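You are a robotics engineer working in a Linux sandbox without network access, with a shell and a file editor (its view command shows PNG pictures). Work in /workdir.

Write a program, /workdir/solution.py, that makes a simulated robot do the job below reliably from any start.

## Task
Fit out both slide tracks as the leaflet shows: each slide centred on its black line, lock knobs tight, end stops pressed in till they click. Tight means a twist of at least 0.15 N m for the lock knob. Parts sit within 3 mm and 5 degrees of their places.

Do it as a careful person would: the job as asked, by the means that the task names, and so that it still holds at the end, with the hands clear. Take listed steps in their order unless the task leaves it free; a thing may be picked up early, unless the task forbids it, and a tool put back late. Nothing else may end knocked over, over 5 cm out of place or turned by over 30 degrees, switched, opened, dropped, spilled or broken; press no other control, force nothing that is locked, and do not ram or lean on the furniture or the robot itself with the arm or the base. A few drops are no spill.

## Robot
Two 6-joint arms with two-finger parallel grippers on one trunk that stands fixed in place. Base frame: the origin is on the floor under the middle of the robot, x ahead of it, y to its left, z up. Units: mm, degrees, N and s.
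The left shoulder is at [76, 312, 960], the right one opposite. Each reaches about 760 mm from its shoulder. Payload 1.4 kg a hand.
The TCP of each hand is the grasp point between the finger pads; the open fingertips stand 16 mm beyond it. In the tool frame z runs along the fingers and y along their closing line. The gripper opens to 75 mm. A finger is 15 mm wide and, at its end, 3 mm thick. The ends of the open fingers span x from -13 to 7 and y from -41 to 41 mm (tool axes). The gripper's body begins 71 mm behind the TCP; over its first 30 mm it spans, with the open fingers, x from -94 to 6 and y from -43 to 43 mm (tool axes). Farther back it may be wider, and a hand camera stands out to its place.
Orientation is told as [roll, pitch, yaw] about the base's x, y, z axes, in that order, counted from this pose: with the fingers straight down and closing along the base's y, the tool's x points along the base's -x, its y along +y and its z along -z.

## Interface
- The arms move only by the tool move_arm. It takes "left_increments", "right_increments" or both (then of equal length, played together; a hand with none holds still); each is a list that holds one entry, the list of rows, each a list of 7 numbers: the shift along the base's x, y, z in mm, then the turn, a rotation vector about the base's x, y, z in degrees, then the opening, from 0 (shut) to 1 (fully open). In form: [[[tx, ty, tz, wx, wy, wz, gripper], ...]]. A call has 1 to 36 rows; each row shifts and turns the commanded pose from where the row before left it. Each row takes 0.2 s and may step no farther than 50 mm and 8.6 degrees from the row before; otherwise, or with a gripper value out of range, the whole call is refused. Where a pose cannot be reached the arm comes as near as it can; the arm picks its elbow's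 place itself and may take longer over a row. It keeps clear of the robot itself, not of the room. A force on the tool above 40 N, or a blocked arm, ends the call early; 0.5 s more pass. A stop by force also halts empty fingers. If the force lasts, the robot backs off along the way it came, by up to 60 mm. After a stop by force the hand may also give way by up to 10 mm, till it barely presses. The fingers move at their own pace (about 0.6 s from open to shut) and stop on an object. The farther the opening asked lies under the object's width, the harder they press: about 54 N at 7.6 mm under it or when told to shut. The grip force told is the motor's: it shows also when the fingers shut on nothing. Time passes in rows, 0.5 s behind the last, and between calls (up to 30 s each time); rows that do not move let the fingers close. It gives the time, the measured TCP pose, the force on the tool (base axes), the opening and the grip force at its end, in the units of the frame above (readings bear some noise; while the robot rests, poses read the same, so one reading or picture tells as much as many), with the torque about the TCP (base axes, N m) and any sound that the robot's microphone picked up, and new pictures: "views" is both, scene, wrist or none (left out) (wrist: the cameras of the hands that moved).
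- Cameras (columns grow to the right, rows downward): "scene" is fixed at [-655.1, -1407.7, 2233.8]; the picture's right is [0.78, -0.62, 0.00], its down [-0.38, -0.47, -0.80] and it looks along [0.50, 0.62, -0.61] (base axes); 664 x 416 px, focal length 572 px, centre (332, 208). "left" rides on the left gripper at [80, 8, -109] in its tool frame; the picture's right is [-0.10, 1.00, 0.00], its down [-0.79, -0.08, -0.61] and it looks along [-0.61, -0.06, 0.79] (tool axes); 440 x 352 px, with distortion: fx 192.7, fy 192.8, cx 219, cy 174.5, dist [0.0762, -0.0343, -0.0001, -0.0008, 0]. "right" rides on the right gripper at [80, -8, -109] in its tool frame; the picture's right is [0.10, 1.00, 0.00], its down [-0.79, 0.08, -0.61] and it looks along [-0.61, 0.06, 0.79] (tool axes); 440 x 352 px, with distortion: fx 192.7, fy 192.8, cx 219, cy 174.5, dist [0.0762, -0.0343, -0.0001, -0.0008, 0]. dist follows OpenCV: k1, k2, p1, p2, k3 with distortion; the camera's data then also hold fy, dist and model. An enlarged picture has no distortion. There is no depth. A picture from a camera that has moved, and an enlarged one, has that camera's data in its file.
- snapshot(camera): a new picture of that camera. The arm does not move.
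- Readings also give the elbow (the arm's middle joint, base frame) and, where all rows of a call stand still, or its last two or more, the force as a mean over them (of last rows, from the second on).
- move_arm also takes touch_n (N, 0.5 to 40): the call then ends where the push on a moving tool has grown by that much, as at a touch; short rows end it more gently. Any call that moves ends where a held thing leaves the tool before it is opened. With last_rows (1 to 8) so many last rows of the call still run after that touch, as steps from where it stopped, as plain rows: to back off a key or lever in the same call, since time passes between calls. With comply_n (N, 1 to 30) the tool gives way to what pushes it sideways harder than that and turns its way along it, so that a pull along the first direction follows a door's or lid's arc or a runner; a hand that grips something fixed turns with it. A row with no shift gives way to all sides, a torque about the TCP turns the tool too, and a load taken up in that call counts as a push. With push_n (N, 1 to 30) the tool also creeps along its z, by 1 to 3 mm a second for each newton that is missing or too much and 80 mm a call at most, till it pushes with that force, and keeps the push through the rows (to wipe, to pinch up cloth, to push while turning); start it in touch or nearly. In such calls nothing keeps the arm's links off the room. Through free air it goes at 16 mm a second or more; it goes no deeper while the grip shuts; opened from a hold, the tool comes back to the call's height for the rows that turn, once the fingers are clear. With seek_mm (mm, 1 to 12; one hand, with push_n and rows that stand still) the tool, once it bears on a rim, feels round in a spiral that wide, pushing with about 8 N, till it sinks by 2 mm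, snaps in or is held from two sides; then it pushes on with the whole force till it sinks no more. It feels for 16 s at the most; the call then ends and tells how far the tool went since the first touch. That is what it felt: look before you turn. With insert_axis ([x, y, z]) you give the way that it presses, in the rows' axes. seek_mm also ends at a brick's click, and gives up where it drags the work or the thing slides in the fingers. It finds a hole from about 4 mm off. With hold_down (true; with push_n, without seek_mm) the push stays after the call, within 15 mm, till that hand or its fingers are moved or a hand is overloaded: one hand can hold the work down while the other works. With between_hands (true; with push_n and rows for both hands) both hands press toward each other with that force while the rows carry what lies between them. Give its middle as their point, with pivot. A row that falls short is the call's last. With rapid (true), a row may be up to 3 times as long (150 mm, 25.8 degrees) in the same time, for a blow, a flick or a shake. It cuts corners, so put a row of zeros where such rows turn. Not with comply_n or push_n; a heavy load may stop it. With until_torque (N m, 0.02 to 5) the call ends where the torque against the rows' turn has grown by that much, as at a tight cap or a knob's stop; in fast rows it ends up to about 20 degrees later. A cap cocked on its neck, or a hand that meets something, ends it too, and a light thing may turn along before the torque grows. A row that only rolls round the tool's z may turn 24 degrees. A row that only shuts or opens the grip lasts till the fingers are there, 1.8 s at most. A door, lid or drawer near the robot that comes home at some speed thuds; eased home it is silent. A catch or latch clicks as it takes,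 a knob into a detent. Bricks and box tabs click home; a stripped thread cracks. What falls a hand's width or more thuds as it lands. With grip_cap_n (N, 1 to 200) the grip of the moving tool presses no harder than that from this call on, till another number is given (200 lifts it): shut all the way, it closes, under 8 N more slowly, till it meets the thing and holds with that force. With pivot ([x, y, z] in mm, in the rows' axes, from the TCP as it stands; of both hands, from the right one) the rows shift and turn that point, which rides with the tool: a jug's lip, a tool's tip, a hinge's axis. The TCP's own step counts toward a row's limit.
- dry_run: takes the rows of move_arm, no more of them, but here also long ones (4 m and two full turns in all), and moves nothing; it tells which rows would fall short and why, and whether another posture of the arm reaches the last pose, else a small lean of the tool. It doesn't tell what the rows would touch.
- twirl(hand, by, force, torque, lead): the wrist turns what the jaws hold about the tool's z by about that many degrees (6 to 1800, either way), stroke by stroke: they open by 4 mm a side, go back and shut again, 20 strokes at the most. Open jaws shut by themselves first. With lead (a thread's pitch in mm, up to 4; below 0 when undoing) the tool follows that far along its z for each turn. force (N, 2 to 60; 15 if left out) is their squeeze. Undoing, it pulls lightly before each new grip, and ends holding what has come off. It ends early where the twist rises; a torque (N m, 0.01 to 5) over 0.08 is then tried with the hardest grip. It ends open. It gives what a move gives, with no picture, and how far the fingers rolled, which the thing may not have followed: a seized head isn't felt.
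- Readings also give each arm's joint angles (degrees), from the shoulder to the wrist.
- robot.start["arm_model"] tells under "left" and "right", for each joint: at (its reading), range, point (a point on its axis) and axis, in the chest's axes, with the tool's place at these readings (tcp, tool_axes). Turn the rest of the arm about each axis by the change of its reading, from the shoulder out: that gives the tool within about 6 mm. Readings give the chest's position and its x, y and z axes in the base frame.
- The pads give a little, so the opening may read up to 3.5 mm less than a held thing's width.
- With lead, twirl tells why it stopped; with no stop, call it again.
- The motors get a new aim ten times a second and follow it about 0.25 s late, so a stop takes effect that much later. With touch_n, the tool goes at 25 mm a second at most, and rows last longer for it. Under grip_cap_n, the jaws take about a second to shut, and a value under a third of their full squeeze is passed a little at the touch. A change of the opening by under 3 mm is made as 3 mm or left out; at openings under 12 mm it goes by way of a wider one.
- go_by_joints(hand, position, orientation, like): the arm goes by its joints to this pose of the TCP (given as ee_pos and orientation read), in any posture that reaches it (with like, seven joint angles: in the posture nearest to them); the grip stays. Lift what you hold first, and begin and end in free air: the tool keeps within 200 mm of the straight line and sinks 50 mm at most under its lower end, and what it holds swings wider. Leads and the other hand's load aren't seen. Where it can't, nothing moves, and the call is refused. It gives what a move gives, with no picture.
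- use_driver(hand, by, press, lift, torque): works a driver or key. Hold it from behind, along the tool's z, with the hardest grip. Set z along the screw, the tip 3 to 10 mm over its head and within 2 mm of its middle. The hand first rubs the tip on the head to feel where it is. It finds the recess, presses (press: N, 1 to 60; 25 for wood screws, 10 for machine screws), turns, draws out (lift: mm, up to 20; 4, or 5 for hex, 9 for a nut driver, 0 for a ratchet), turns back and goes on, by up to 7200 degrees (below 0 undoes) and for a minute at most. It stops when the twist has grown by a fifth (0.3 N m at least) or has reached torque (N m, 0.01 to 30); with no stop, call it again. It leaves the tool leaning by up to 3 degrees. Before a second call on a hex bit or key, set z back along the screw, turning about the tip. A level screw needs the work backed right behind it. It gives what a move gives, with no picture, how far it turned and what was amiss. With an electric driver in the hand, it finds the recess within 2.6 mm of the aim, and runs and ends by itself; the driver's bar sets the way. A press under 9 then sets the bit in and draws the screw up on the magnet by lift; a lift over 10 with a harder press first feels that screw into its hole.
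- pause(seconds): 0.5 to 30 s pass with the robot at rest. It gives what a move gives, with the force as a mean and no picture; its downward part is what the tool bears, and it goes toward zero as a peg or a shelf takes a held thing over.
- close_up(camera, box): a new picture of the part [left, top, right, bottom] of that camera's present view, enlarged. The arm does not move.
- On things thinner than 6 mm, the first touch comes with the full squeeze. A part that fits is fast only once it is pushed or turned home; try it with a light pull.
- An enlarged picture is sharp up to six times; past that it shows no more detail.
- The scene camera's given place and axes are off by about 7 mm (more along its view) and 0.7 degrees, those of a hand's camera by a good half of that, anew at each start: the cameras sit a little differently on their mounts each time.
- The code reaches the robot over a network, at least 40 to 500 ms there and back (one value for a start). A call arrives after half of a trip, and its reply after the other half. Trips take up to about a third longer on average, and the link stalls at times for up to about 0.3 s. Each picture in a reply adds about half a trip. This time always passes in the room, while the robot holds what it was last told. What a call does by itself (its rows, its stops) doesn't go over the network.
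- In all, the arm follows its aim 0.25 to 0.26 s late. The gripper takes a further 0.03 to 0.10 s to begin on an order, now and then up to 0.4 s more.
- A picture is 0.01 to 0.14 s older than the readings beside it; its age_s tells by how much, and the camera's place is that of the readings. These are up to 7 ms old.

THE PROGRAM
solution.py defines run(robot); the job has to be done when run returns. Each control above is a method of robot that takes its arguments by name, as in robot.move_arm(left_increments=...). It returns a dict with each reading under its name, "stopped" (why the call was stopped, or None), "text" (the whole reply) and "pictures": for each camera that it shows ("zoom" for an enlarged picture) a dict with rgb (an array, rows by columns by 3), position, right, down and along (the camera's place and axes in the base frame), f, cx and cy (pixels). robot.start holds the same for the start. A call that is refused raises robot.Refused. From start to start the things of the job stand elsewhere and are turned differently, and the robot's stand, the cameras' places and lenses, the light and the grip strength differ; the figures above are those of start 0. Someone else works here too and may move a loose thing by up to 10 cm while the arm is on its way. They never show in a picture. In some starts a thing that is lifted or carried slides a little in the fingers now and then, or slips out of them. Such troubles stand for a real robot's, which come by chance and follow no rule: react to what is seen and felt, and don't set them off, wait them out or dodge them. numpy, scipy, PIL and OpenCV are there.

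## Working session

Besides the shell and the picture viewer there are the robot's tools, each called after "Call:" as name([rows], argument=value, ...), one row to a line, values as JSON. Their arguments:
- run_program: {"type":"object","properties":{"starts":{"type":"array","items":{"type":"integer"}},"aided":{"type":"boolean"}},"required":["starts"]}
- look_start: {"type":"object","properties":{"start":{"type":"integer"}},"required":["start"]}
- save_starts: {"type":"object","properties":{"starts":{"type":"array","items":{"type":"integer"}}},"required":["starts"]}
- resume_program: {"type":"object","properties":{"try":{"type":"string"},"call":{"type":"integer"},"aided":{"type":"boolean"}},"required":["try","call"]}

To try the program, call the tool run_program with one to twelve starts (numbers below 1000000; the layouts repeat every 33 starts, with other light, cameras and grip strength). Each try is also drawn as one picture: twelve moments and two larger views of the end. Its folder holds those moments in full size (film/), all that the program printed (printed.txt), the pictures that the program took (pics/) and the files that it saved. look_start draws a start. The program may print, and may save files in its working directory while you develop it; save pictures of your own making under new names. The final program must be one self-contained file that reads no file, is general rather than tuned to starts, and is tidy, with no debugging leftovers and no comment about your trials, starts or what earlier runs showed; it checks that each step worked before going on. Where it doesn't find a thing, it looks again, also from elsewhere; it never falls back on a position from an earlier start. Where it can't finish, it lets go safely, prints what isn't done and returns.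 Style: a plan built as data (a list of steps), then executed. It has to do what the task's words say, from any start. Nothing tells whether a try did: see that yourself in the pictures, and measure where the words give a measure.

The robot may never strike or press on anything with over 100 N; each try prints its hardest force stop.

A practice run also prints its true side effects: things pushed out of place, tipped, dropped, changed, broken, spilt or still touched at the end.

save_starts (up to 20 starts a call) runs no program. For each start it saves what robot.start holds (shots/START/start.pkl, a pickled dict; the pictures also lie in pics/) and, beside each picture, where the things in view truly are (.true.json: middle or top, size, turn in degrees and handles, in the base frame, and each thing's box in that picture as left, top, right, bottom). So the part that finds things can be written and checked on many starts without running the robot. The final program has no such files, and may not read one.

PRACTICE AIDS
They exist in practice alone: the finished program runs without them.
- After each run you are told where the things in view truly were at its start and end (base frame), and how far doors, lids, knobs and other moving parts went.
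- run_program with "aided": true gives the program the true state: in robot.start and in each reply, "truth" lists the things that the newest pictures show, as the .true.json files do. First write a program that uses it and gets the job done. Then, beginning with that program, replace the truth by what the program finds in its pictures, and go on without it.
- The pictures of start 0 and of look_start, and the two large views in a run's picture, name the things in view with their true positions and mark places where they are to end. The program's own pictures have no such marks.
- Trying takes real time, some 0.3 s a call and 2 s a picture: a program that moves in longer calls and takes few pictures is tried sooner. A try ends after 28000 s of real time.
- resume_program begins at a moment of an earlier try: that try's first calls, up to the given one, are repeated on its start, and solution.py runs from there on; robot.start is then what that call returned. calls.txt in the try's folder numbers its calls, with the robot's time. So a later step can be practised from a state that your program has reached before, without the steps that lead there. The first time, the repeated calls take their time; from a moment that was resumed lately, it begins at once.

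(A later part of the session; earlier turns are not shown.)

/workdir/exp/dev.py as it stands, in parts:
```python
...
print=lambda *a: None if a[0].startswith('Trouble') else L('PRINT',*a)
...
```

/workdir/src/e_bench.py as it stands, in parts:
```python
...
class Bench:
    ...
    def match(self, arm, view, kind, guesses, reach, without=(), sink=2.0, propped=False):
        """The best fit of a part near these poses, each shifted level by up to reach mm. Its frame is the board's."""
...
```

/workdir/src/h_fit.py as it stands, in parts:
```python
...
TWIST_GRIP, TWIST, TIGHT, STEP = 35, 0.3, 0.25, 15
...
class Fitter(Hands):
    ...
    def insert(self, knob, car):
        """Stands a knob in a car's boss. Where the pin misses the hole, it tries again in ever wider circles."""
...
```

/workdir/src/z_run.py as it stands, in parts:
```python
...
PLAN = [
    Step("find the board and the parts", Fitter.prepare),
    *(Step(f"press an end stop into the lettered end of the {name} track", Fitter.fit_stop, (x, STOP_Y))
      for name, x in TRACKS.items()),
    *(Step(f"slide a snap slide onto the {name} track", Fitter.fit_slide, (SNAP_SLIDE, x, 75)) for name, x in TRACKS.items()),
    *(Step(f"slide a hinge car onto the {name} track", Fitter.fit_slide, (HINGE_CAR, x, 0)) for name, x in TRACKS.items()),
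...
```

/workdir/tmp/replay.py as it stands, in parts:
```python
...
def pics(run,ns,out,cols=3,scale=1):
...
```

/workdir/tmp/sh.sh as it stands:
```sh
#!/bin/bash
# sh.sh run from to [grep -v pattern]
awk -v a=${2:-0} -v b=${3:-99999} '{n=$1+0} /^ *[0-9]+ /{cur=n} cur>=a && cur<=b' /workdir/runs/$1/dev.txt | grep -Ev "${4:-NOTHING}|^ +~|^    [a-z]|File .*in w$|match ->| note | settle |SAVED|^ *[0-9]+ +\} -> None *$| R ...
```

Call:
run_program(starts=[33,34,35,36,39,41,42,44,46,48,49,50], aided=true)

```text
start 33: the program ran to its end; ended at 1066 s after 748 calls; force stops 0; side effects: none; picture: runs/037_start33/film.png
truly, at the start (base frame, mm): snap slide middle [427.0, -296.0, 752.0], turned 169.0 degrees; hinge car middle [418.0, -440.0, 762.0], turned -78.0 degrees; eye slide middle [617.0, -337.0, 760.0], turned 50.0 degrees; snap slide middle [369.0, -209.0, 752.0], turned -52.0 degrees; hinge car middle [564.0, -432.0, 762.0], turned -169.0 degrees; eye slide middle [738.0, -353.0, 760.0], turned -36.0 degrees; lock knob middle [695.0, 384.0, 752.0], turned 18.0 degrees; lock knob middle [672.0, 268.0, 752.0], turned 6.0 degrees; end stop middle [414.0, 244.0, 751.0], turned -54.0 degrees; end stop middle [421.0, 311.0, 751.0], turned 43.0 degrees; end stop middle [516.0, 280.0, 751.0], turned 160.0 degrees; end stop middle [460.0, 400.0, 751.0], turned -109.0 degrees
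truly, at the end (base frame, mm): snap slide middle [608.0, 74.0, 764.0], turned 90.0 degrees; hinge car middle [512.0, 0.0, 774.0], turned -90.0 degrees; eye slide middle [512.0, -76.0, 772.0], turned 90.0 degrees; snap slide middle [512.0, 74.0, 764.0], turned 90.0 degrees; hinge car middle [608.0, -1.0, 774.0], turned -90.0 degrees; eye slide middle [608.0, -75.0, 772.0], turned -90.0 degrees; lock knob middle [512.0, -19.0, 798.0], turned 97.0 degrees; lock knob middle [607.0, -20.0, 798.0], turned -174.0 degrees; end stop middle [512.0, 128.0, 764.0], turned -90.0 degrees; end stop middle [421.0, 311.0, 751.0], turned 43.0 degrees; end stop middle [608.0, 128.0, 764.0], turned -90.0 degrees; end stop middle [460.0, 400.0, 751.0], turned -109.0 degrees; slide track leaflet middle [797.0, 39.0, 873.0], turned -90.0 degrees; hood bow middle [540.0, -529.0, 836.0], turned 0.0 degrees; hood bow middle [540.0, -601.0, 836.0], turned 0.0 degrees; thumb nut middle [378.0, -750.0, 750.0], turned -90.0 degrees

start 34: the program ran to its end; ended at 1304 s after 820 calls; force stops 0; side effects: none; picture: runs/037_start34/film.png
truly, at the start (base frame, mm): snap slide middle [353.0, -298.0, 752.0], turned -95.0 degrees; hinge car middle [391.0, -221.0, 762.0], turned 42.0 degrees; eye slide middle [528.0, -456.0, 760.0], turned -33.0 degrees; snap slide middle [414.0, -460.0, 752.0], turned -140.0 degrees; hinge car middle [405.0, -379.0, 762.0], turned 22.0 degrees; eye slide middle [636.0, -348.0, 760.0], turned -76.0 degrees; lock knob middle [637.0, 364.0, 752.0], turned 74.0 degrees; lock knob middle [693.0, 260.0, 752.0], turned 75.0 degrees; end stop middle [422.0, 96.0, 751.0], turned 139.0 degrees; end stop middle [490.0, 256.0, 751.0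], turned -148.0 degrees; end stop middle [548.0, 230.0, 751.0], turned 146.0 degrees; end stop middle [558.0, 335.0, 751.0], turned -123.0 degrees; hood bow middle [540.0, -579.0, 836.0], turned 0.0 degrees
truly, at the end (base frame, mm): hinge car middle [608.0, -50.0, 774.0], turned -89.0 degrees; eye slide middle [512.0, -125.0, 772.0], turned -90.0 degrees; snap slide middle [512.0, 25.0, 764.0], turned 90.0 degrees; hinge car middle [512.0, -52.0, 774.0], turned -90.0 degrees; eye slide middle [608.0, -124.0, 772.0], turned 90.0 degrees; lock knob middle [512.0, -71.0, 798.0], turned 67.0 degrees; lock knob middle [608.0, -69.0, 798.0], turned 53.0 degrees; end stop middle [512.0, 78.0, 764.0], turned -89.0 degrees; end stop middle [490.0, 256.0, 751.0], turned -148.0 degrees; end stop middle [558.0, 335.0, 751.0], turned -123.0 degrees; slide track leaflet middle [779.0, -39.0, 873.0], turned -89.0 degrees; hood bow middle [540.0, -579.0, 836.0], turned 0.0 degrees; hood bow middle [540.0, -651.0, 836.0], turned 0.0 degrees

start 35: the program ran to its end; ended at 1765 s after 913 calls; force stops 0; side effects: none; picture: runs/037_start35/film.png
truly, at the start (base frame, mm): snap slide middle [295.0, -349.0, 752.0], turned -1.0 degrees; hinge car middle [500.0, -208.0, 762.0], turned 19.0 degrees; eye slide middle [604.0, -188.0, 760.0], turned 155.0 degrees; snap slide middle [331.0, -90.0, 752.0], turned 22.0 degrees; hinge car middle [388.0, -203.0, 762.0], turned -4.0 degrees; eye slide middle [592.0, -305.0, 760.0], turned 133.0 degrees; lock knob middle [522.0, 537.0, 752.0], turned 65.0 degrees; lock knob middle [647.0, 374.0, 753.0], turned -172.0 degrees; end stop middle [378.0, 417.0, 751.0], turned 49.0 degrees; end stop middle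 [324.0, 488.0, 751.0], turned 128.0 degrees; end stop middle [437.0, 416.0, 751.0], turned 166.0 degrees; end stop middle [398.0, 485.0, 751.0], turned -101.0 degrees; hood bow middle [490.0, -429.0, 836.0], turned 0.0 degrees; hood bow middle [490.0, -501.0, 836.0], turned 0.0 degrees; thumb nut middle [328.0, -650.0, 750.0], turned -90.0 degrees; teak pad middle [490.0, -570.0, 750.0], turned -90.0 degrees
truly, at the end (base frame, mm): snap slide middle [463.0, 175.0, 764.0], turned 89.0 degrees; hinge car middle [462.0, 101.0, 774.0], turned -90.0 degrees; eye slide middle [462.0, 25.0, 772.0], turned -90.0 degrees; snap slide middle [558.0, 174.0, 764.0], turned -90.0 degrees; hinge car middle [558.0, 101.0, 774.0], turned -89.0 degrees; eye slide middle [558.0, 24.0, 772.0], turned -90.0 degrees; lock knob middle [462.0, 82.0, 798.0], turned 69.0 degrees; lock knob middle [558.0, 82.0, 798.0], turned 96.0 degrees; end stop middle [462.0, 228.0, 764.0], turned 90.0 degrees; end stop middle [324.0, 488.0, 751.0], turned 128.0 degrees; end stop middle [558.0, 228.0, 764.0], turned 90.0 degrees; end stop middle [398.0, 485.0, 751.0], turned -101.0 degrees; slide track leaflet middle [741.0, 59.0, 873.0], turned -91.0 degrees; hood bow middle [490.0, -429.0, 836.0], turned 0.0 degrees; hood bow middle [490.0, -501.0, 836.0], turned 0.0 degrees; thumb nut middle [328.0, -650.0, 750.0], turned -90.0 degrees

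start 36: the program ran to its end; ended at 1120 s after 780 calls; force stops 1, the hardest at 40 N; side effects: none; picture: runs/037_start36/film.png
truly, at the start (base frame, mm): snap slide middle [379.0, -406.0, 752.0], turned 75.0 degrees; hinge car middle [345.0, -252.0, 762.0], turned 153.0 degrees; eye slide middle [473.0, -395.0, 760.0], turned -71.0 degrees; snap slide middle [465.0, -515.0, 752.0], turned -83.0 degrees; hinge car middle [573.0, -366.0, 762.0], turned 33.0 degrees; eye slide middle [570.0, -463.0, 760.0], turned -6.0 degrees; lock knob middle [658.0, 296.0, 752.0], turned -10.0 degrees; lock knob middle [519.0, 142.0, 752.0], turned 117.0 degrees; end stop middle [370.0, 99.0, 751.0], turned -113.0 degrees; end stop middle [325.0, 255.0, 751.0], turned -124.0 degrees; end stop middle [340.0, 152.0, 751.0], turned -18.0 degrees; end stop middle [414.0, 201.0, 751.0], turned -90.0 degrees; slide track leaflet middle [724.0, -85.0, 873.0], turned -89.0 degrees
truly, at the end (base frame, mm): snap slide middle [558.0, -25.0, 764.0], turned -90.0 degrees; hinge car middle [462.0, -99.0, 774.0], turned -90.0 degrees; eye slide middle [463.0, -175.0, 772.0], turned 90.0 degrees; hinge car middle [558.0, -100.0, 774.0], turned -90.0 degrees; eye slide middle [558.0, -174.0, 772.0], turned 90.0 degrees; lock knob middle [462.0, -118.0, 798.0], turned 142.0 degrees; lock knob middle [558.0, -119.0, 798.0], turned 52.0 degrees; end stop middle [462.0, 28.0, 764.0], turned 91.0 degrees; end stop middle [325.0, 255.0, 751.0], turned -124.0 degrees; end stop middle [340.0, 152.0, 751.0], turned -18.0 degrees; end stop middle [558.0, 28.0, 764.0], turned -91.0 degrees; slide track leaflet middle [724.0, -85.0, 873.0], turned -89.0 degrees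; hood bow middle [490.0, -629.0, 836.0], turned 0.0 degrees; hood bow middle [490.0, -701.0, 836.0], turned 0.0 degrees

start 39: the program ran to its end; ended at 1806 s after 1105 calls; force stops 0; side effects: none; picture: runs/037_start39/film.png
truly, at the start (base frame, mm): snap slide middle [341.0, 129.0, 752.0], turned -117.0 degrees; hinge car middle [340.0, -347.0, 762.0], turned -172.0 degrees; eye slide middle [677.0, -222.0, 760.0], turned 33.0 degrees; snap slide middle [634.0, -408.0, 752.0], turned 134.0 degrees; hinge car middle [352.0, -226.0, 762.0], turned 40.0 degrees; eye slide middle [575.0, -314.0, 760.0], turned -162.0 degrees; lock knob middle [624.0, 377.0, 752.0], turned -15.0 degrees; lock knob middle [582.0, 269.0, 752.0], turned 116.0 degrees; end stop middle [375.0, 318.0, 751.0], turned -46.0 degrees; end stop middle [328.0, 406.0, 751.0], turned 114.0 degrees; end stop middle [505.0, 314.0, 751.0], turned -111.0 degrees; end stop middle [442.0, 371.0, 751.0], turned 12.0 degrees; slide track leaflet middle [739.0, 42.0, 873.0], turned -92.0 degrees
truly, at the end (base frame, mm): snap slide middle [462.0, 74.0, 764.0], turned -90.0 degrees; hinge car middle [462.0, -2.0, 774.0], turned -90.0 degrees; eye slide middle [462.0, -75.0, 772.0], turned -90.0 degrees; snap slide middle [559.0, 75.0, 764.0], turned 90.0 degrees; hinge car middle [558.0, 1.0, 774.0], turned -90.0 degrees; eye slide middle [558.0, -73.0, 772.0], turned -90.0 degrees; lock knob middle [462.0, -21.0, 798.0], turned 67.0 degrees; lock knob middle [558.0, -18.0, 798.0], turned -144.0 degrees; end stop middle [462.0, 128.0, 764.0], turned -91.0 degrees; end stop middle [328.0, 406.0, 751.0], turned 114.0 degrees; end stop middle [558.0, 128.0,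 764.0], turned 91.0 degrees; end stop middle [442.0, 371.0, 751.0], turned 12.0 degrees; slide track leaflet middle [748.0, 42.0, 873.0], turned -92.0 degrees; hood bow middle [490.0, -529.0, 836.0], turned 0.0 degrees; hood bow middle [490.0, -601.0, 836.0], turned 0.0 degrees; thumb nut middle [328.0, -750.0, 750.0], turned -90.0 degrees

start 41: the program ran to its end; ended at 1926 s after 974 calls; force stops 0; side effects: none; picture: runs/037_start41/film.png
truly, at the start (base frame, mm): snap slide middle [347.0, -317.0, 752.0], turned -126.0 degrees; hinge car middle [343.0, -221.0, 762.0], turned -149.0 degrees; eye slide middle [519.0, -465.0, 760.0], turned 70.0 degrees; snap slide middle [398.0, -407.0, 752.0], turned 4.0 degrees; hinge car middle [359.0, -562.0, 762.0], turned 45.0 degrees; eye slide middle [710.0, -389.0, 760.0], turned 94.0 degrees; lock knob middle [578.0, 300.0, 752.0], turned 32.0 degrees; lock knob middle [731.0, 146.0, 752.0], turned 43.0 degrees; end stop middle [434.0, 221.0, 751.0], turned -115.0 degrees; end stop middle [387.0, 320.0, 751.0], turned -129.0 degrees; end stop middle [482.0, 171.0, 751.0], turned 72.0 degrees; end stop middle [498.0, 279.0, 751.0], turned -105.0 degrees; hood bow middle [490.0, -629.0, 836.0], turned 0.0 degrees; hood bow middle [490.0, -701.0, 836.0], turned 0.0 degrees; teak pad middle [490.0, -770.0, 750.0], turned -90.0 degrees
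truly, at the end (base frame, mm): snap slide middle [462.0, -24.0, 764.0], turned 90.0 degrees; hinge car middle [559.0, -102.0, 774.0], turned -90.0 degrees; eye slide middle [462.0, -175.0, 772.0], turned 90.0 degrees; hinge car middle [461.0, -100.0, 774.0], turned -90.0 degrees; eye slide middle [558.0, -175.0, 772.0], turned -90.0 degrees; lock knob middle [461.0, -119.0, 798.0], turned 113.0 degrees; lock knob middle [559.0, -121.0, 798.0], turned -127.0 degrees; end stop middle [462.0, 28.0, 764.0], turned -91.0 degrees; end stop middle [387.0, 320.0, 751.0], turned -129.0 degrees; end stop middle [558.0, 28.0, 764.0], turned 90.0 degrees; end stop middle [498.0, 279.0, 751.0], turned -105.0 degrees; slide track leaflet middle [735.0, -136.0, 873.0], turned -91.0 degrees; hood bow middle [490.0, -629.0, 836.0], turned 0.0 degrees; hood bow middle [490.0, -701.0, 836.0], turned 0.0 degrees

start 42: the program ran to its end; ended at 1371 s after 776 calls; force stops 0; side effects: none; picture: runs/037_start42/film.png
truly, at the start (base frame, mm): snap slide middle [314.0, -38.0, 752.0], turned -58.0 degrees; hinge car middle [332.0, 89.0, 762.0], turned -67.0 degrees; eye slide middle [521.0, -228.0, 760.0], turned 54.0 degrees; snap slide middle [460.0, -287.0, 752.0], turned -34.0 degrees; hinge car middle [599.0, -186.0, 762.0], turned -105.0 degrees; eye slide middle [434.0, -201.0, 760.0], turned 131.0 degrees; lock knob middle [537.0, 515.0, 752.0], turned 138.0 degrees; lock knob middle [467.0, 378.0, 752.0], turned 94.0 degrees; end stop middle [328.0, 334.0, 751.0], turned 33.0 degrees; end stop middle [353.0, 489.0, 751.0], turned 158.0 degrees; end stop middle [658.0, 354.0, 751.0], turned 175.0 degrees; end stop middle [447.0, 449.0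, 751.0], turned -173.0 degrees
truly, at the end (base frame, mm): snap slide middle [558.0, 175.0, 764.0], turned -91.0 degrees; hinge car middle [462.0, 99.0, 774.0], turned -90.0 degrees; eye slide middle [463.0, 25.0, 772.0], turned 90.0 degrees; snap slide middle [462.0, 174.0, 764.0], turned -90.0 degrees; hinge car middle [558.0, 101.0, 774.0], turned -90.0 degrees; eye slide middle [558.0, 25.0, 772.0], turned 90.0 degrees; lock knob middle [462.0, 80.0, 798.0], turned 112.0 degrees; lock knob middle [558.0, 82.0, 798.0], turned -52.0 degrees; end stop middle [462.0, 228.0, 764.0], turned 90.0 degrees; end stop middle [353.0, 489.0, 751.0], turned 158.0 degrees; end stop middle [558.0, 228.0, 764.0], turned 90.0 degrees; end stop middle [445.0, 449.0, 751.0], turned -170.0 degrees; slide track leaflet middle [747.0, 100.0, 873.0], turned -90.0 degrees; hood bow middle [490.0, -429.0, 836.0], turned 0.0 degrees; hood bow middle [490.0, -501.0, 836.0], turned 0.0 degrees; thumb nut middle [328.0, -650.0, 750.0], turned -90.0 degrees

start 44: the program ran to its end; ended at 1039 s after 689 calls; force stops 0; side effects: none; picture: runs/037_start44/film.png
truly, at the start (base frame, mm): snap slide middle [391.0, -408.0, 752.0], turned -165.0 degrees; hinge car middle [471.0, -276.0, 762.0], turned 67.0 degrees; eye slide middle [654.0, -315.0, 760.0], turned 47.0 degrees; snap slide middle [351.0, 11.0, 752.0], turned -99.0 degrees; hinge car middle [380.0, -330.0, 762.0], turned -121.0 degrees; eye slide middle [572.0, -446.0, 760.0], turned 96.0 degrees; lock knob middle [420.0, 281.0, 752.0], turned 72.0 degrees; lock knob middle [663.0, 247.0, 752.0], turned -7.0 degrees; end stop middle [396.0, 373.0, 751.0], turned 137.0 degrees; end stop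 middle [343.0, 384.0, 751.0], turned 83.0 degrees; end stop middle [529.0, 282.0, 751.0], turned 6.0 degrees; end stop middle [489.0, 367.0, 751.0], turned -64.0 degrees; slide track leaflet middle [735.0, -25.0, 873.0], turned -93.0 degrees
truly, at the end (base frame, mm): snap slide middle [558.0, 75.0, 764.0], turned 90.0 degrees; hinge car middle [558.0, 0.0, 774.0], turned -90.0 degrees; eye slide middle [655.0, -315.0, 760.0], turned 48.0 degrees; snap slide middle [462.0, 75.0, 764.0], turned 90.0 degrees; hinge car middle [462.0, -1.0, 774.0], turned -90.0 degrees; eye slide middle [617.0, -303.0, 754.0], turned 176.0 degrees; lock knob middle [420.0, 281.0, 752.0], turned 72.0 degrees; lock knob middle [663.0, 247.0, 752.0], turned -7.0 degrees; end stop middle [396.0, 373.0, 751.0], turned 137.0 degrees; end stop middle [343.0, 384.0, 751.0], turned 83.0 degrees; end stop middle [558.0, 128.0, 764.0], turned 90.0 degrees; end stop middle [462.0, 128.0, 764.0], turned -91.0 degrees; hood bow middle [490.0, -529.0, 836.0], turned 0.0 degrees; slide track leaflet middle [735.0, -25.0, 873.0], turned -93.0 degrees; hood bow middle [490.0, -601.0, 836.0], turned 0.0 degrees; thumb nut middle [328.0, -750.0, 750.0], turned -90.0 degrees

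start 46: the program ran to its end; ended at 810 s after 589 calls; force stops 0; side effects: none; picture: runs/037_start46/film.png
truly, at the start (base frame, mm): snap slide middle [291.0, -5.0, 752.0], turned 14.0 degrees; hinge car middle [332.0, -221.0, 762.0], turned -123.0 degrees; eye slide middle [471.0, -340.0, 760.0], turned -123.0 degrees; snap slide middle [665.0, -312.0, 752.0], turned 87.0 degrees; hinge car middle [386.0, -349.0, 762.0], turned 165.0 degrees; eye slide middle [545.0, -225.0, 760.0], turned -113.0 degrees; lock knob middle [566.0, 309.0, 752.0], turned 84.0 degrees; end stop middle [276.0, 246.0, 751.0], turned 129.0 degrees; end stop middle [292.0, 378.0, 751.0], turned -108.0 degrees; end stop middle [369.0, 310.0, 751.0], turned 106.0 degrees; end stop middle [380.0, 365.0, 751.0], turned -94.0 degrees; hood bow middle [440.0, -479.0, 836.0], turned 0.0 degrees; hood bow middle [440.0, -551.0, 836.0], turned 0.0 degrees; teak pad middle [440.0, -620.0, 750.0], turned -90.0 degrees; thumb nut middle [278.0, -700.0, 750.0], turned -90.0 degrees; teak pad middle [440.0, -688.0, 750.0], turned -90.0 degrees
truly, at the end (base frame, mm):

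start 48: the program ran to its end; ended at 1059 s after 708 calls; force stops 0; side effects: none; picture: runs/037_start48/film.png
truly, at the start (base frame, mm): snap slide middle [431.0, -279.0, 752.0], turned -62.0 degrees; hinge car middle [478.0, -401.0, 762.0], turned -67.0 degrees; eye slide middle [517.0, -271.0, 760.0], turned 171.0 degrees; snap slide middle [598.0, -369.0, 752.0], turned 105.0 degrees; hinge car middle [268.0, -365.0, 762.0], turned -179.0 degrees; eye slide middle [645.0, -235.0, 760.0], turned -160.0 degrees; lock knob middle [591.0, 399.0, 752.0], turned 101.0 degrees; lock knob middle [523.0, 254.0, 752.0], turned 165.0 degrees; end stop middle [307.0, 187.0, 751.0], turned -50.0 degrees; end stop middle [356.0, 310.0, 751.0], turned -67.0 degrees; end stop middle [467.0, 314.0, 751.0], turned 112.0 degrees; end stop middle [444.0, 385.0, 751.0], turned -117.0 degrees; hood bow middle [440.0, -529.0, 836.0], turned 0.0 degrees; hood bow middle [440.0, -601.0, 836.0], turned 0.0 degrees; teak pad middle [440.0, -670.0, 750.0], turned -90.0 degrees; thumb nut middle [278.0, -750.0, 750.0], turned -90.0 degrees
truly, at the end (base frame, mm): snap slide middle [508.0, 75.0, 764.0], turned 90.0 degrees; hinge car middle [508.0, 0.0, 774.0], turned -90.0 degrees; eye slide middle [512.0, -313.0, 754.0], turned 8.0 degrees; snap slide middle [412.0, 75.0, 764.0], turned -90.0 degrees; hinge car middle [413.0, 0.0, 774.0], turned -90.0 degrees; eye slide middle [508.0, -75.0, 772.0], turned -90.0 degrees; lock knob middle [591.0, 399.0, 752.0], turned 101.0 degrees; lock knob middle [523.0, 254.0, 752.0], turned 165.0 degrees; end stop middle [412.0, 128.0, 764.0], turned -88.0 degrees; end stop middle [356.0, 310.0, 751.0], turned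 -67.0 degrees; end stop middle [508.0, 128.0, 764.0], turned 90.0 degrees; end stop middle [444.0, 385.0, 751.0], turned -117.0 degrees; hood bow middle [440.0, -529.0, 836.0], turned 0.0 degrees; hood bow middle [440.0, -601.0, 836.0], turned 0.0 degrees; slide track leaflet middle [699.0, 22.0, 873.0], turned -90.0 degrees; thumb nut middle [278.0, -750.0, 750.0], turned -90.0 degrees

start 49: the program ran to its end; ended at 1140 s after 752 calls; force stops 1, the hardest at 40 N; side effects: none; picture: runs/037_start49/film.png
truly, at the start (base frame, mm): snap slide middle [352.0, -293.0, 752.0], turned -14.0 degrees; hinge car middle [296.0, -498.0, 762.0], turned 97.0 degrees; eye slide middle [482.0, -419.0, 760.0], turned 10.0 degrees; snap slide middle [581.0, -411.0, 752.0], turned 94.0 degrees; hinge car middle [370.0, -189.0, 762.0], turned 95.0 degrees; eye slide middle [658.0, -446.0, 760.0], turned 163.0 degrees; lock knob middle [553.0, 268.0, 749.0], turned -119.0 degrees; lock knob middle [543.0, 147.0, 752.0], turned -49.0 degrees; end stop middle [344.0, 122.0, 751.0], turned -98.0 degrees; end stop middle [325.0, 281.0, 751.0], turned 106.0 degrees; end stop middle [653.0, 185.0, 751.0], turned -86.0 degrees; end stop middle [325.0, 201.0, 751.0], turned -142.0 degrees; slide track leaflet middle [726.0, -91.0, 873.0], turned -92.0 degrees
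truly, at the end (base frame, mm): snap slide middle [462.0, -25.0, 764.0], turned -90.0 degrees; hinge car middle [461.0, -100.0, 774.0], turned -90.0 degrees; eye slide middle [462.0, -175.0, 772.0], turned 90.0 degrees; snap slide middle [558.0, -25.0, 764.0], turned 90.0 degrees; hinge car middle [557.0, -99.0, 774.0], turned -90.0 degrees; eye slide middle [558.0, -175.0, 772.0], turned 90.0 degrees; lock knob middle [461.0, -119.0, 798.0], turned 126.0 degrees; lock knob middle [557.0, -118.0, 798.0], turned 53.0 degrees; end stop middle [462.0, 28.0, 764.0], turned -90.0 degrees; end stop middle [325.0, 281.0, 751.0], turned 106.0 degrees; end stop middle [558.0, 28.0, 764.0], turned -90.0 degrees; end stop middle [325.0, 201.0, 751.0], turned -142.0 degrees; slide track leaflet middle [726.0, -91.0, 873.0], turned -92.0 degrees; hood bow middle [490.0, -629.0, 836.0], turned 0.0 degrees; hood bow middle [490.0, -701.0, 836.0], turned 0.0 degrees

start 50: the program ran to its end; ended at 1100 s after 722 calls; force stops 0; side effects: none; picture: runs/037_start50/film.png
truly, at the start (base frame, mm): snap slide middle [289.0, -139.0, 752.0], turned -109.0 degrees; hinge car middle [435.0, -366.0, 762.0], turned 165.0 degrees; eye slide middle [639.0, -271.0, 760.0], turned 173.0 degrees; snap slide middle [278.0, -262.0, 752.0], turned -11.0 degrees; hinge car middle [480.0, -444.0, 762.0], turned 43.0 degrees; eye slide middle [577.0, -357.0, 760.0], turned -162.0 degrees; lock knob middle [504.0, 420.0, 752.0], turned -3.0 degrees; lock knob middle [602.0, 268.0, 752.0], turned 145.0 degrees; end stop middle [402.0, 284.0, 751.0], turned 179.0 degrees; end stop middle [269.0, 312.0, 751.0], turned 172.0 degrees; end stop middle [469.0, 256.0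, 751.0], turned 34.0 degrees; end stop middle [339.0, 265.0, 751.0], turned 13.0 degrees; hood bow middle [440.0, -529.0, 836.0], turned 0.0 degrees; hood bow middle [440.0, -601.0, 836.0], turned 0.0 degrees; teak pad middle [440.0, -670.0, 750.0], turned -90.0 degrees; thumb nut middle [278.0, -750.0, 750.0], turned -90.0 degrees
truly, at the end (base frame, mm): hinge car middle [509.0, -1.0, 774.0], turned -90.0 degrees; eye slide middle [413.0, -75.0, 772.0], turned -90.0 degrees; snap slide middle [413.0, 74.0, 764.0], turned 90.0 degrees; hinge car middle [412.0, 1.0, 774.0], turned -91.0 degrees; eye slide middle [508.0, -75.0, 772.0], turned 90.0 degrees; lock knob middle [412.0, -18.0, 798.0], turned 112.0 degrees; lock knob middle [509.0, -20.0, 798.0], turned -158.0 degrees; end stop middle [402.0, 284.0, 751.0], turned 179.0 degrees; end stop middle [269.0, 312.0, 751.0], turned 172.0 degrees; end stop middle [508.0, 128.0, 764.0], turned 90.0 degrees; end stop middle [412.0, 128.0, 764.0], turned -91.0 degrees; slide track leaflet middle [684.0, -9.0, 873.0], turned -89.0 degrees; hood bow middle [440.0, -529.0, 836.0], turned 0.0 degrees; hood bow middle [440.0, -601.0, 836.0], turned 0.0 degrees; thumb nut middle [278.0, -750.0, 750.0], turned -90.0 degrees; teak pad middle [440.0, -670.0, 750.0], turned -90.0 degrees
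```

```bash
cd /workdir && python - <<'E'
import re,glob
for d in sorted(glob.glob('/workdir/runs/037_start*')):
    o=[]; step=-1; last=None
    for l in open(d+'/dev.txt'):
        m=re.match(r' *(\d+) +(STEP|TROUBLE|CRASH|END|DROP|identify|survey|PLAN|rake) ?(.*)',l)
        if not m: continue
        c,k,t=m.groups()
        if k=='STEP': step+=1; continue
        if step==0: continue
        if k=='PLAN': t='p' if 'none' not in t else 'NONE'; o.append(t); continue
        if k=='survey':
            t='S'+t.split()[1]; 
            continue
        if k=='identify':
            m=re.search(r'\] (\d) -> <.*TRUTH d\[(.*?)\] yaw \S+ tilt (\d+)',t)
            if not m: continue
            t=f'found{m.group(1)} d{max(abs(float(x)) for x in m.group(2).split()):.0f} tilt{m.group(3)}'
        if k=='TROUBLE':
            if 'purpose' in t or 'had been' in t: continue
            t=re.sub(r"^(\w)\w+\(.(the )?",r"\1:",t)[:44].rstrip("')\" ")
        if k=='DROP': t='\n   DROP '+t.split()[0]
        if k=='END': t='END '+t
        if t==last and k=='TROUBLE': o.append('+'); continue
        last=t; o.append(f'{t}@{c};')
    print(d[-7:],' '.join(o))
E
```

```text
start33 p 
   DROP end@89; found1 d1 tilt90@95; p p p p 
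   DROP snap@194; found1 d1 tilt0@198; p p T:snap slide is caught on its way@346; p p 
   DROP hinge@451; found1 d1 tilt0@460; p p 
   DROP red@540; found1 d2 tilt0@548; p p 
   DROP green@607; found1 d1 tilt0@613; p p p p p END [real 1343]@748;
start34 p p 
   DROP end@152; found1 d1 tilt90@160; p p p p 
   DROP snap@239; found1 d1 tilt0@261; p p p p p p 
   DROP red@545; found1 d1 tilt0@549; p p 
   DROP green@624; found1 d1 tilt0@628; p p p 
   DROP lock@701; found1 d1 tilt90@711; p p p p END [real 1671]@820;
start35 p found1 d3 tilt0@100; p 
   DROP end@108; found1 d1 tilt90@116; p p p R:end stop's peg has not found its hole@178; p found1 d0 tilt90@183; p p p p p p 
   DROP hinge@418; found1 d319 tilt90@423; p NONE <hinge car [ 277.8 -477.9   32.8][122.6 131.8  -0. ]> { [real 1115]@485; found1 d1 tilt90@494; RAISED Replan('the hinge car was not where it had been')@494; p p p p 
   DROP red@611; found1 d1 tilt90@615; p p 
   DROP green@695; found1 d0 tilt0@699; p p p 
   DROP lock@781; p T:left arm has no free way@809; p p p p END [real 2082]@913;
start36 p 
   DROP end@118; found1 d0 tilt90@122; p p found1 d2 tilt90@144; p p p p p 
   DROP snap@308; found1 d2 tilt180@320; p p p p 
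   DROP hinge@412; p p p p R:green eye slide lies otherwise than it see@621; p p 
   DROP lock@689; found1 d1 tilt90@713; p p p END [real 1458]@780;
start39 p 
   DROP end@127; found2 d1 tilt161@152; p found1 d1 tilt180@157; p p p p p 
   DROP snap@266; found1 d1 tilt0@276; p p T:snap slide is caught on its way@368; p p 
   DROP hinge@456; found1 d0 tilt90@463; p T:hinge car has slid in the fingers@473; p + p p p p p 
   DROP red@734; found1 d1 tilt0@738; p p 
   DROP green@801; found1 d0 tilt90@808; p p p 
   DROP lock@885; found1 d1 tilt75@901; NONE <lock knob [113.5   8.5   1.8][ 69.6  50.7 -90. ]> { [real 1773]@901; p T:fingers did not shut on the lock knob@922; p R:lock knob lies otherwise than it seemed to@927; NONE <lock knob [127.1  24.5   2.3][ 51.7  58.4 -71. ]> { [real 1835]@927; NONE <lock knob [128.   47.4   2.8][ 68.9  49.3 -91.4]> { [real 1859]@935; NONE <lock knob [129.3  69.9   2.5][ 66.8  48.8 -91.2]> { [real 1879]@944; NONE <lock knob [130.2  94.    3.5][ 69.7  46.5 -95.1]> { [real 1905]@955; NONE <lock knob [133.  121.7   2.7][ 67.3  47.1 -93.5]> { [real 1921]@963; NONE <lock knob [133.4 149.3   3.5][ 67.2  47.  -93.6]> { [real 1939]@972; NONE <lock knob [134.3 176.2   2.9][ 65.   46.1 -93.9]> { [real 1956]@980; NONE <lock knob [135.8 202.5   3.1][ 67.   47.1 -93.5]> { [real 1974]@988; T:lock knob does not come to lie so that it@995; NONE <lock knob [136.9 225.7   4. ][ 67.9  45.9 -95.3]> { [real 1992]@997; NONE <lock knob [140.7 255.5   1.9][  84.7   32.6 -114.8]> { [real 2011]@1005; found1 d2 tilt90@1014; RAISED Replan('the lock knob was not where it had been')@1014; p T:lock knob has slid in the fingers@1025; T:there is no place for the lock knob@1026; p found1 d0 tilt71@1038; p p p END [real 2238]@1105;
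start41 p p p 
   DROP snap@177; found1 d1 tilt0@185; p p p T:right arm was stopped on its way: stopped@299; found2 d1 tilt106@372; p T:right arm was stopped on its way: stopped@383; found2 d1 tilt115@445; NONE <hinge car [ -53.  -165.4   25.8][-46.1 123.3 -73.5]> { [real 1428]@445; found2 d1 tilt106@508; RAISED Replan('the hinge car was not where it had been')@508; p p found1 d1 tilt90@537; p 
   DROP hinge@549; found1 d0 tilt0@562; p p p 
   DROP red@702; found2 d6 tilt119@722; p R:red eye slide lies otherwise than it seeme@725; p p p 
   DROP green@796; found1 d0 tilt0@802; p NONE <lock knob [211.4 257.1   0.3][-99.   42.7 100.3]> { [real 2375]@846; found1 d2 tilt180@857; RAISED Replan('the lock knob was not where it had been')@857; p T:left arm has no free way@867; p p 
   DROP lock@901; found1 d1 tilt180@910; p p p END [real 2665]@974;
start42 p 
   DROP end@115; found1 d2 tilt90@121; NONE <end stop [118.8 242.2  -0.9][-80.6  61.2  80.6]> { [real 267]@121; p found1 d0 tilt90@138; p p p p p 
   DROP snap@257; found1 d172 tilt0@265; p p found1 d2 tilt0@350; p p p p found1 d1 tilt0@560; p p p 
   DROP lock@674; found1 d1 tilt90@688; p T:lock knob has slid in the fingers@700; p p p END [real 1634]@776;
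start44 p 
   DROP end@119; found1 d1 tilt90@125; p p p p p 
   DROP snap@234; found1 d1 tilt0@238; p p p 
   DROP hinge@349; found1 d1 tilt90@375; p p p p p 
   DROP red@608; END gave up@689;
start46 p found1 d1 tilt0@115; p 
   DROP end@124; found1 d0 tilt90@130; p T:end stop has slid in the fingers@141; p T:left arm was stopped on its way: stopped i@162; found1 d1 tilt180@164; p T:end stop has slid in the fingers@175; p p p 
   DROP snap@266; p p p 
   DROP hinge@465; p T:right arm was stopped on its way: stopped@493; p NONE <hinge car [ 238.  -436.1    5. ][66.8 73.  73. ]> { [real 1047]@576; RAISED Trouble('the hinge car is out of reach')@576; T:hinge car is out of reach@576; NONE <hinge car [ 238.  -436.1    5. ][66.8 73.  73. ]> { [real 1051]@578; RAISED Trouble('the hinge car is out of reach')@578; T:hinge car is out of reach@578; NONE <hinge car [ 238.  -436.1    5. ][66.8 73.  73. ]> { [real 1055]@579; RAISED Trouble('the hinge car is out of reach')@579; T:hinge car is out of reach@579; NONE <hinge car [ 238.  -436.1    5. ][66.8 73.  73. ]> { [real 1058]@580; RAISED Trouble('the hinge car is out of reach')@580; T:hinge car is out of reach@580; NONE <hinge car [ 238.  -436.1    5. ][66.8 73.  73. ]> { [real 1061]@581; RAISED Trouble('the hinge car is out of reach')@581; T:hinge car is out of reach@581; NONE <hinge car [ 238.  -436.1    5. ][66.8 73.  73. ]> { [real 1064]@582; RAISED Trouble('the hinge car is out of reach')@582; T:hinge car is out of reach@582; NONE <hinge car [ 238.  -436.1    5. ][66.8 73.  73. ]> { [real 1068]@583; RAISED Trouble('the hinge car is out of reach')@583; T:hinge car is out of reach@583; NONE <hinge car [ 238.  -436.1    5. ][66.8 73.  73. ]> { [real 1071]@584; RAISED Trouble('the hinge car is out of reach')@584; T:hinge car is out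 of reach@584; NONE <hinge car [ 238.  -436.1    5. ][66.8 73.  73. ]> { [real 1075]@585; RAISED Trouble('the hinge car is out of reach')@585; T:hinge car is out of reach@585; NONE <hinge car [ 238.  -436.1    5. ][66.8 73.  73. ]> { [real 1078]@586; RAISED Trouble('the hinge car is out of reach')@586; T:hinge car is out of reach@586; END [real 1086]@589;
start48 p R:end stop's peg has not found its hole@189; p 
   DROP end@198; found1 d0 tilt90@204; p found1 d0 tilt90@223; p p p p p 
   DROP snap@335; found1 d0 tilt0@344; p p p 
   DROP hinge@455; found1 d0 tilt0@459; p p p p 
   DROP green@630; END gave up@708;
start49 p 
   DROP end@105; found1 d1 tilt0@109; p p p p 
   DROP snap@262; found1 d0 tilt0@269; p p 
   DROP hinge@333; p p p found1 d2 tilt0@476; p 
   DROP red@487; p p 
   DROP green@564; found1 d0 tilt0@570; p p 
   DROP lock@637; found1 d1 tilt180@650; p T:a place is out of reach@660; p T:left arm has no free way@677; p p p END [real 1434]@752;
start50 p 
   DROP end@101; found1 d0 tilt0@105; p p p 
   DROP snap@184; found1 d0 tilt0@192; p p p 
   DROP hinge@314; found1 d1 tilt0@322; p p p 
   DROP red@447; found1 d1 tilt90@454; p p 
   DROP green@508; found1 d1 tilt90@516; p found1 d1 tilt90@524; p p p p 
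   DROP lock@614; found1 d1 tilt90@644; p T:lock knob has slid in the fingers@655; p p END [real 1395]@722;
```

```bash
cd /workdir && W=150 bash tmp/sh.sh 037_start44 608 622 "dr " | head -30; grep -E "match|identify" runs/037_start48/dev.txt | awk '$1>630 && $1<650' | cut -c1-130 | head -24
```

```text
 608 dr r dp[-3.2 -1.2 -3.2] at[54.8 -236.7 77.6] F[-3.1, 0.8, 0.1] gap33.3
 608 DROP red eye slide [58 -235 81]
 609 grip 45.30 -> True gap 45.4 force 0.1 at[55.2 -236.3 78.1]
 610 grip 0 -> True gap 0.0 force 39.7 at[53.9 -235.8 76]
 610 TROUBLE Trouble('dropped on purpose') 
 610 recover { 
 611 identify right View [36 -148 4] 1  
 611 identify right View [-48 -148 4] 1  
 611 survey right 1 [53.9 -233.6 77.2] { 
 612 dr r dp[2.6 -0.8 5] at[-68.3 -266.3 185.8] F[4.1, 0.0, -0.5] gap0.0
 614 identify right View [92 -296 4] 1  
 614 identify right View [-92 -220 4] 1  
 614 identify right View [200 -416 4] 1  
 614 identify right View [332 -328 4] 1  
 614 identify right View [332 -392 4] 1  
 615 dr r dp[1.8 -1.1 6] at[-117.9 -264 150.2] F[3.7, -0.2, 0.4] gap0.0
 617 identify right View [76 -296 4] 1  
 617 identify right View [24 -132 4] 1  
 617 identify right View [-104 -216 4] 1  
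 617 identify right View [-68 -124 4] 1  
 617 identify right View [20 -48 4] 1  
 617 identify right View [-72 -48 4] 1  
 617 identify right View [180 -432 4] 1  
 617 identify right View [68 -488 4] 1  
 617 identify right View [8 -488 4] 1  
 617 identify right View [20 36 4] 1  
 618 dr r dp[-2.4 -1.1 -0.5] at[-135.9 -218.1 160.9] F[-2.2, -0.5, 0.1] gap0.0
 620 identify right View [80 -300 4] 1  
 620 identify right View [24 -136 4] 1  
 620 identify right View [-96 -224 4] 1  
 633    identify right View [ -12. -244.    4.] 1 -> None 
 633    identify right View [  44. -244.    4.] 1 -> None 
 633    identify right View [ -84. -232.    4.] 1 -> None 
 633    identify right View [ 128. -160.    4.] 1 -> None 
 633    identify right View [128. -72.   4.] 1 -> None 
 633    identify right View [-240.  -24.    4.] 1 -> None 
 635     identify right View [  32. -244.    4.] 1 -> None 
 635     identify right View [  76. -216.    4.] 1 -> None 
 636      match -> Fit(0.34,307,[  60.8 -305.4    4.9][-65.  -75.5  75.5]) green eye slide
 636     identify right View [  36. -312.    4.] 1 -> None 
 636     identify right View [  20. -140.    4.] 1 -> None 
 636     identify right View [-100. -224.    4.] 1 -> None 
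 636     identify right View [ -68. -144.    4.] 1 -> None 
 636     identify right View [ 116. -176.    4.] 1 -> None 
 636     identify right View [-80. -40.   4.] 1 -> None 
 636     identify right View [-80.  24.   4.] 1 -> None 
 636     identify right View [-80. 116.   4.] 1 -> None 
 639      match -> Fit(0.00,0,[  40. -308.  -12.][0. 0. 0.]) green eye slide
 639     identify right View [  40. -308.    4.] 1 -> None 
 639     identify right View [ -88. -224.    4.] 1 -> None 
 639     identify right View [  24. -116.    4.] 1 -> None 
 639     identify right View [ -68. -108.    4.] 1 -> None 
 639     identify right View [ 20. -40.   4.] 1 -> None 
 639     identify right View [ 180. -436.    4.] 1 -> None 
```

```bash
cd /workdir && grep -E "match|identify" runs/037_start44/dev.txt | awk '$1>610 && $1<690' | grep -A1 match | cut -c1-110 | head -12; python - <<'E'
import sys; sys.path.insert(0,'/workdir/tmp')
from replay import *
import cv2
pics('037_start44',[613,616,619],'/workdir/tmp/a.png',3,1)
pics('037_start48',[634,636,639],'/workdir/tmp/b.png',3,1)
cv2.imwrite('/workdir/tmp/p.png',np.vstack([cv2.imread('/workdir/tmp/a.png'),cv2.imread('/workdir/tmp/b.png')]))
E
```

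```text
 614      match -> Fit(0.00,0,[  92. -296.  -12.][0. 0. 0.]) red eye slide
 614     identify right View [  92. -296.    4.] 1 -> None 
--
 617      match -> Fit(0.34,342,[ 125.6 -305.   -13.2][ 0.1  0.  -4. ]) red eye slide
 617     identify right View [  76. -296.    4.] 1 -> None 
--
 620      match -> Fit(0.37,322,[  75.1 -304.6    5.7][71.  66.8 66.9]) red eye slide
 620     identify right View [  80. -300.    4.] 1 -> None 
--
 623      match -> Fit(0.00,0,[ 100. -304.  -12.][0. 0. 0.]) red eye slide
 623     identify right View [ 100. -304.    4.] 1 -> None 
--
```

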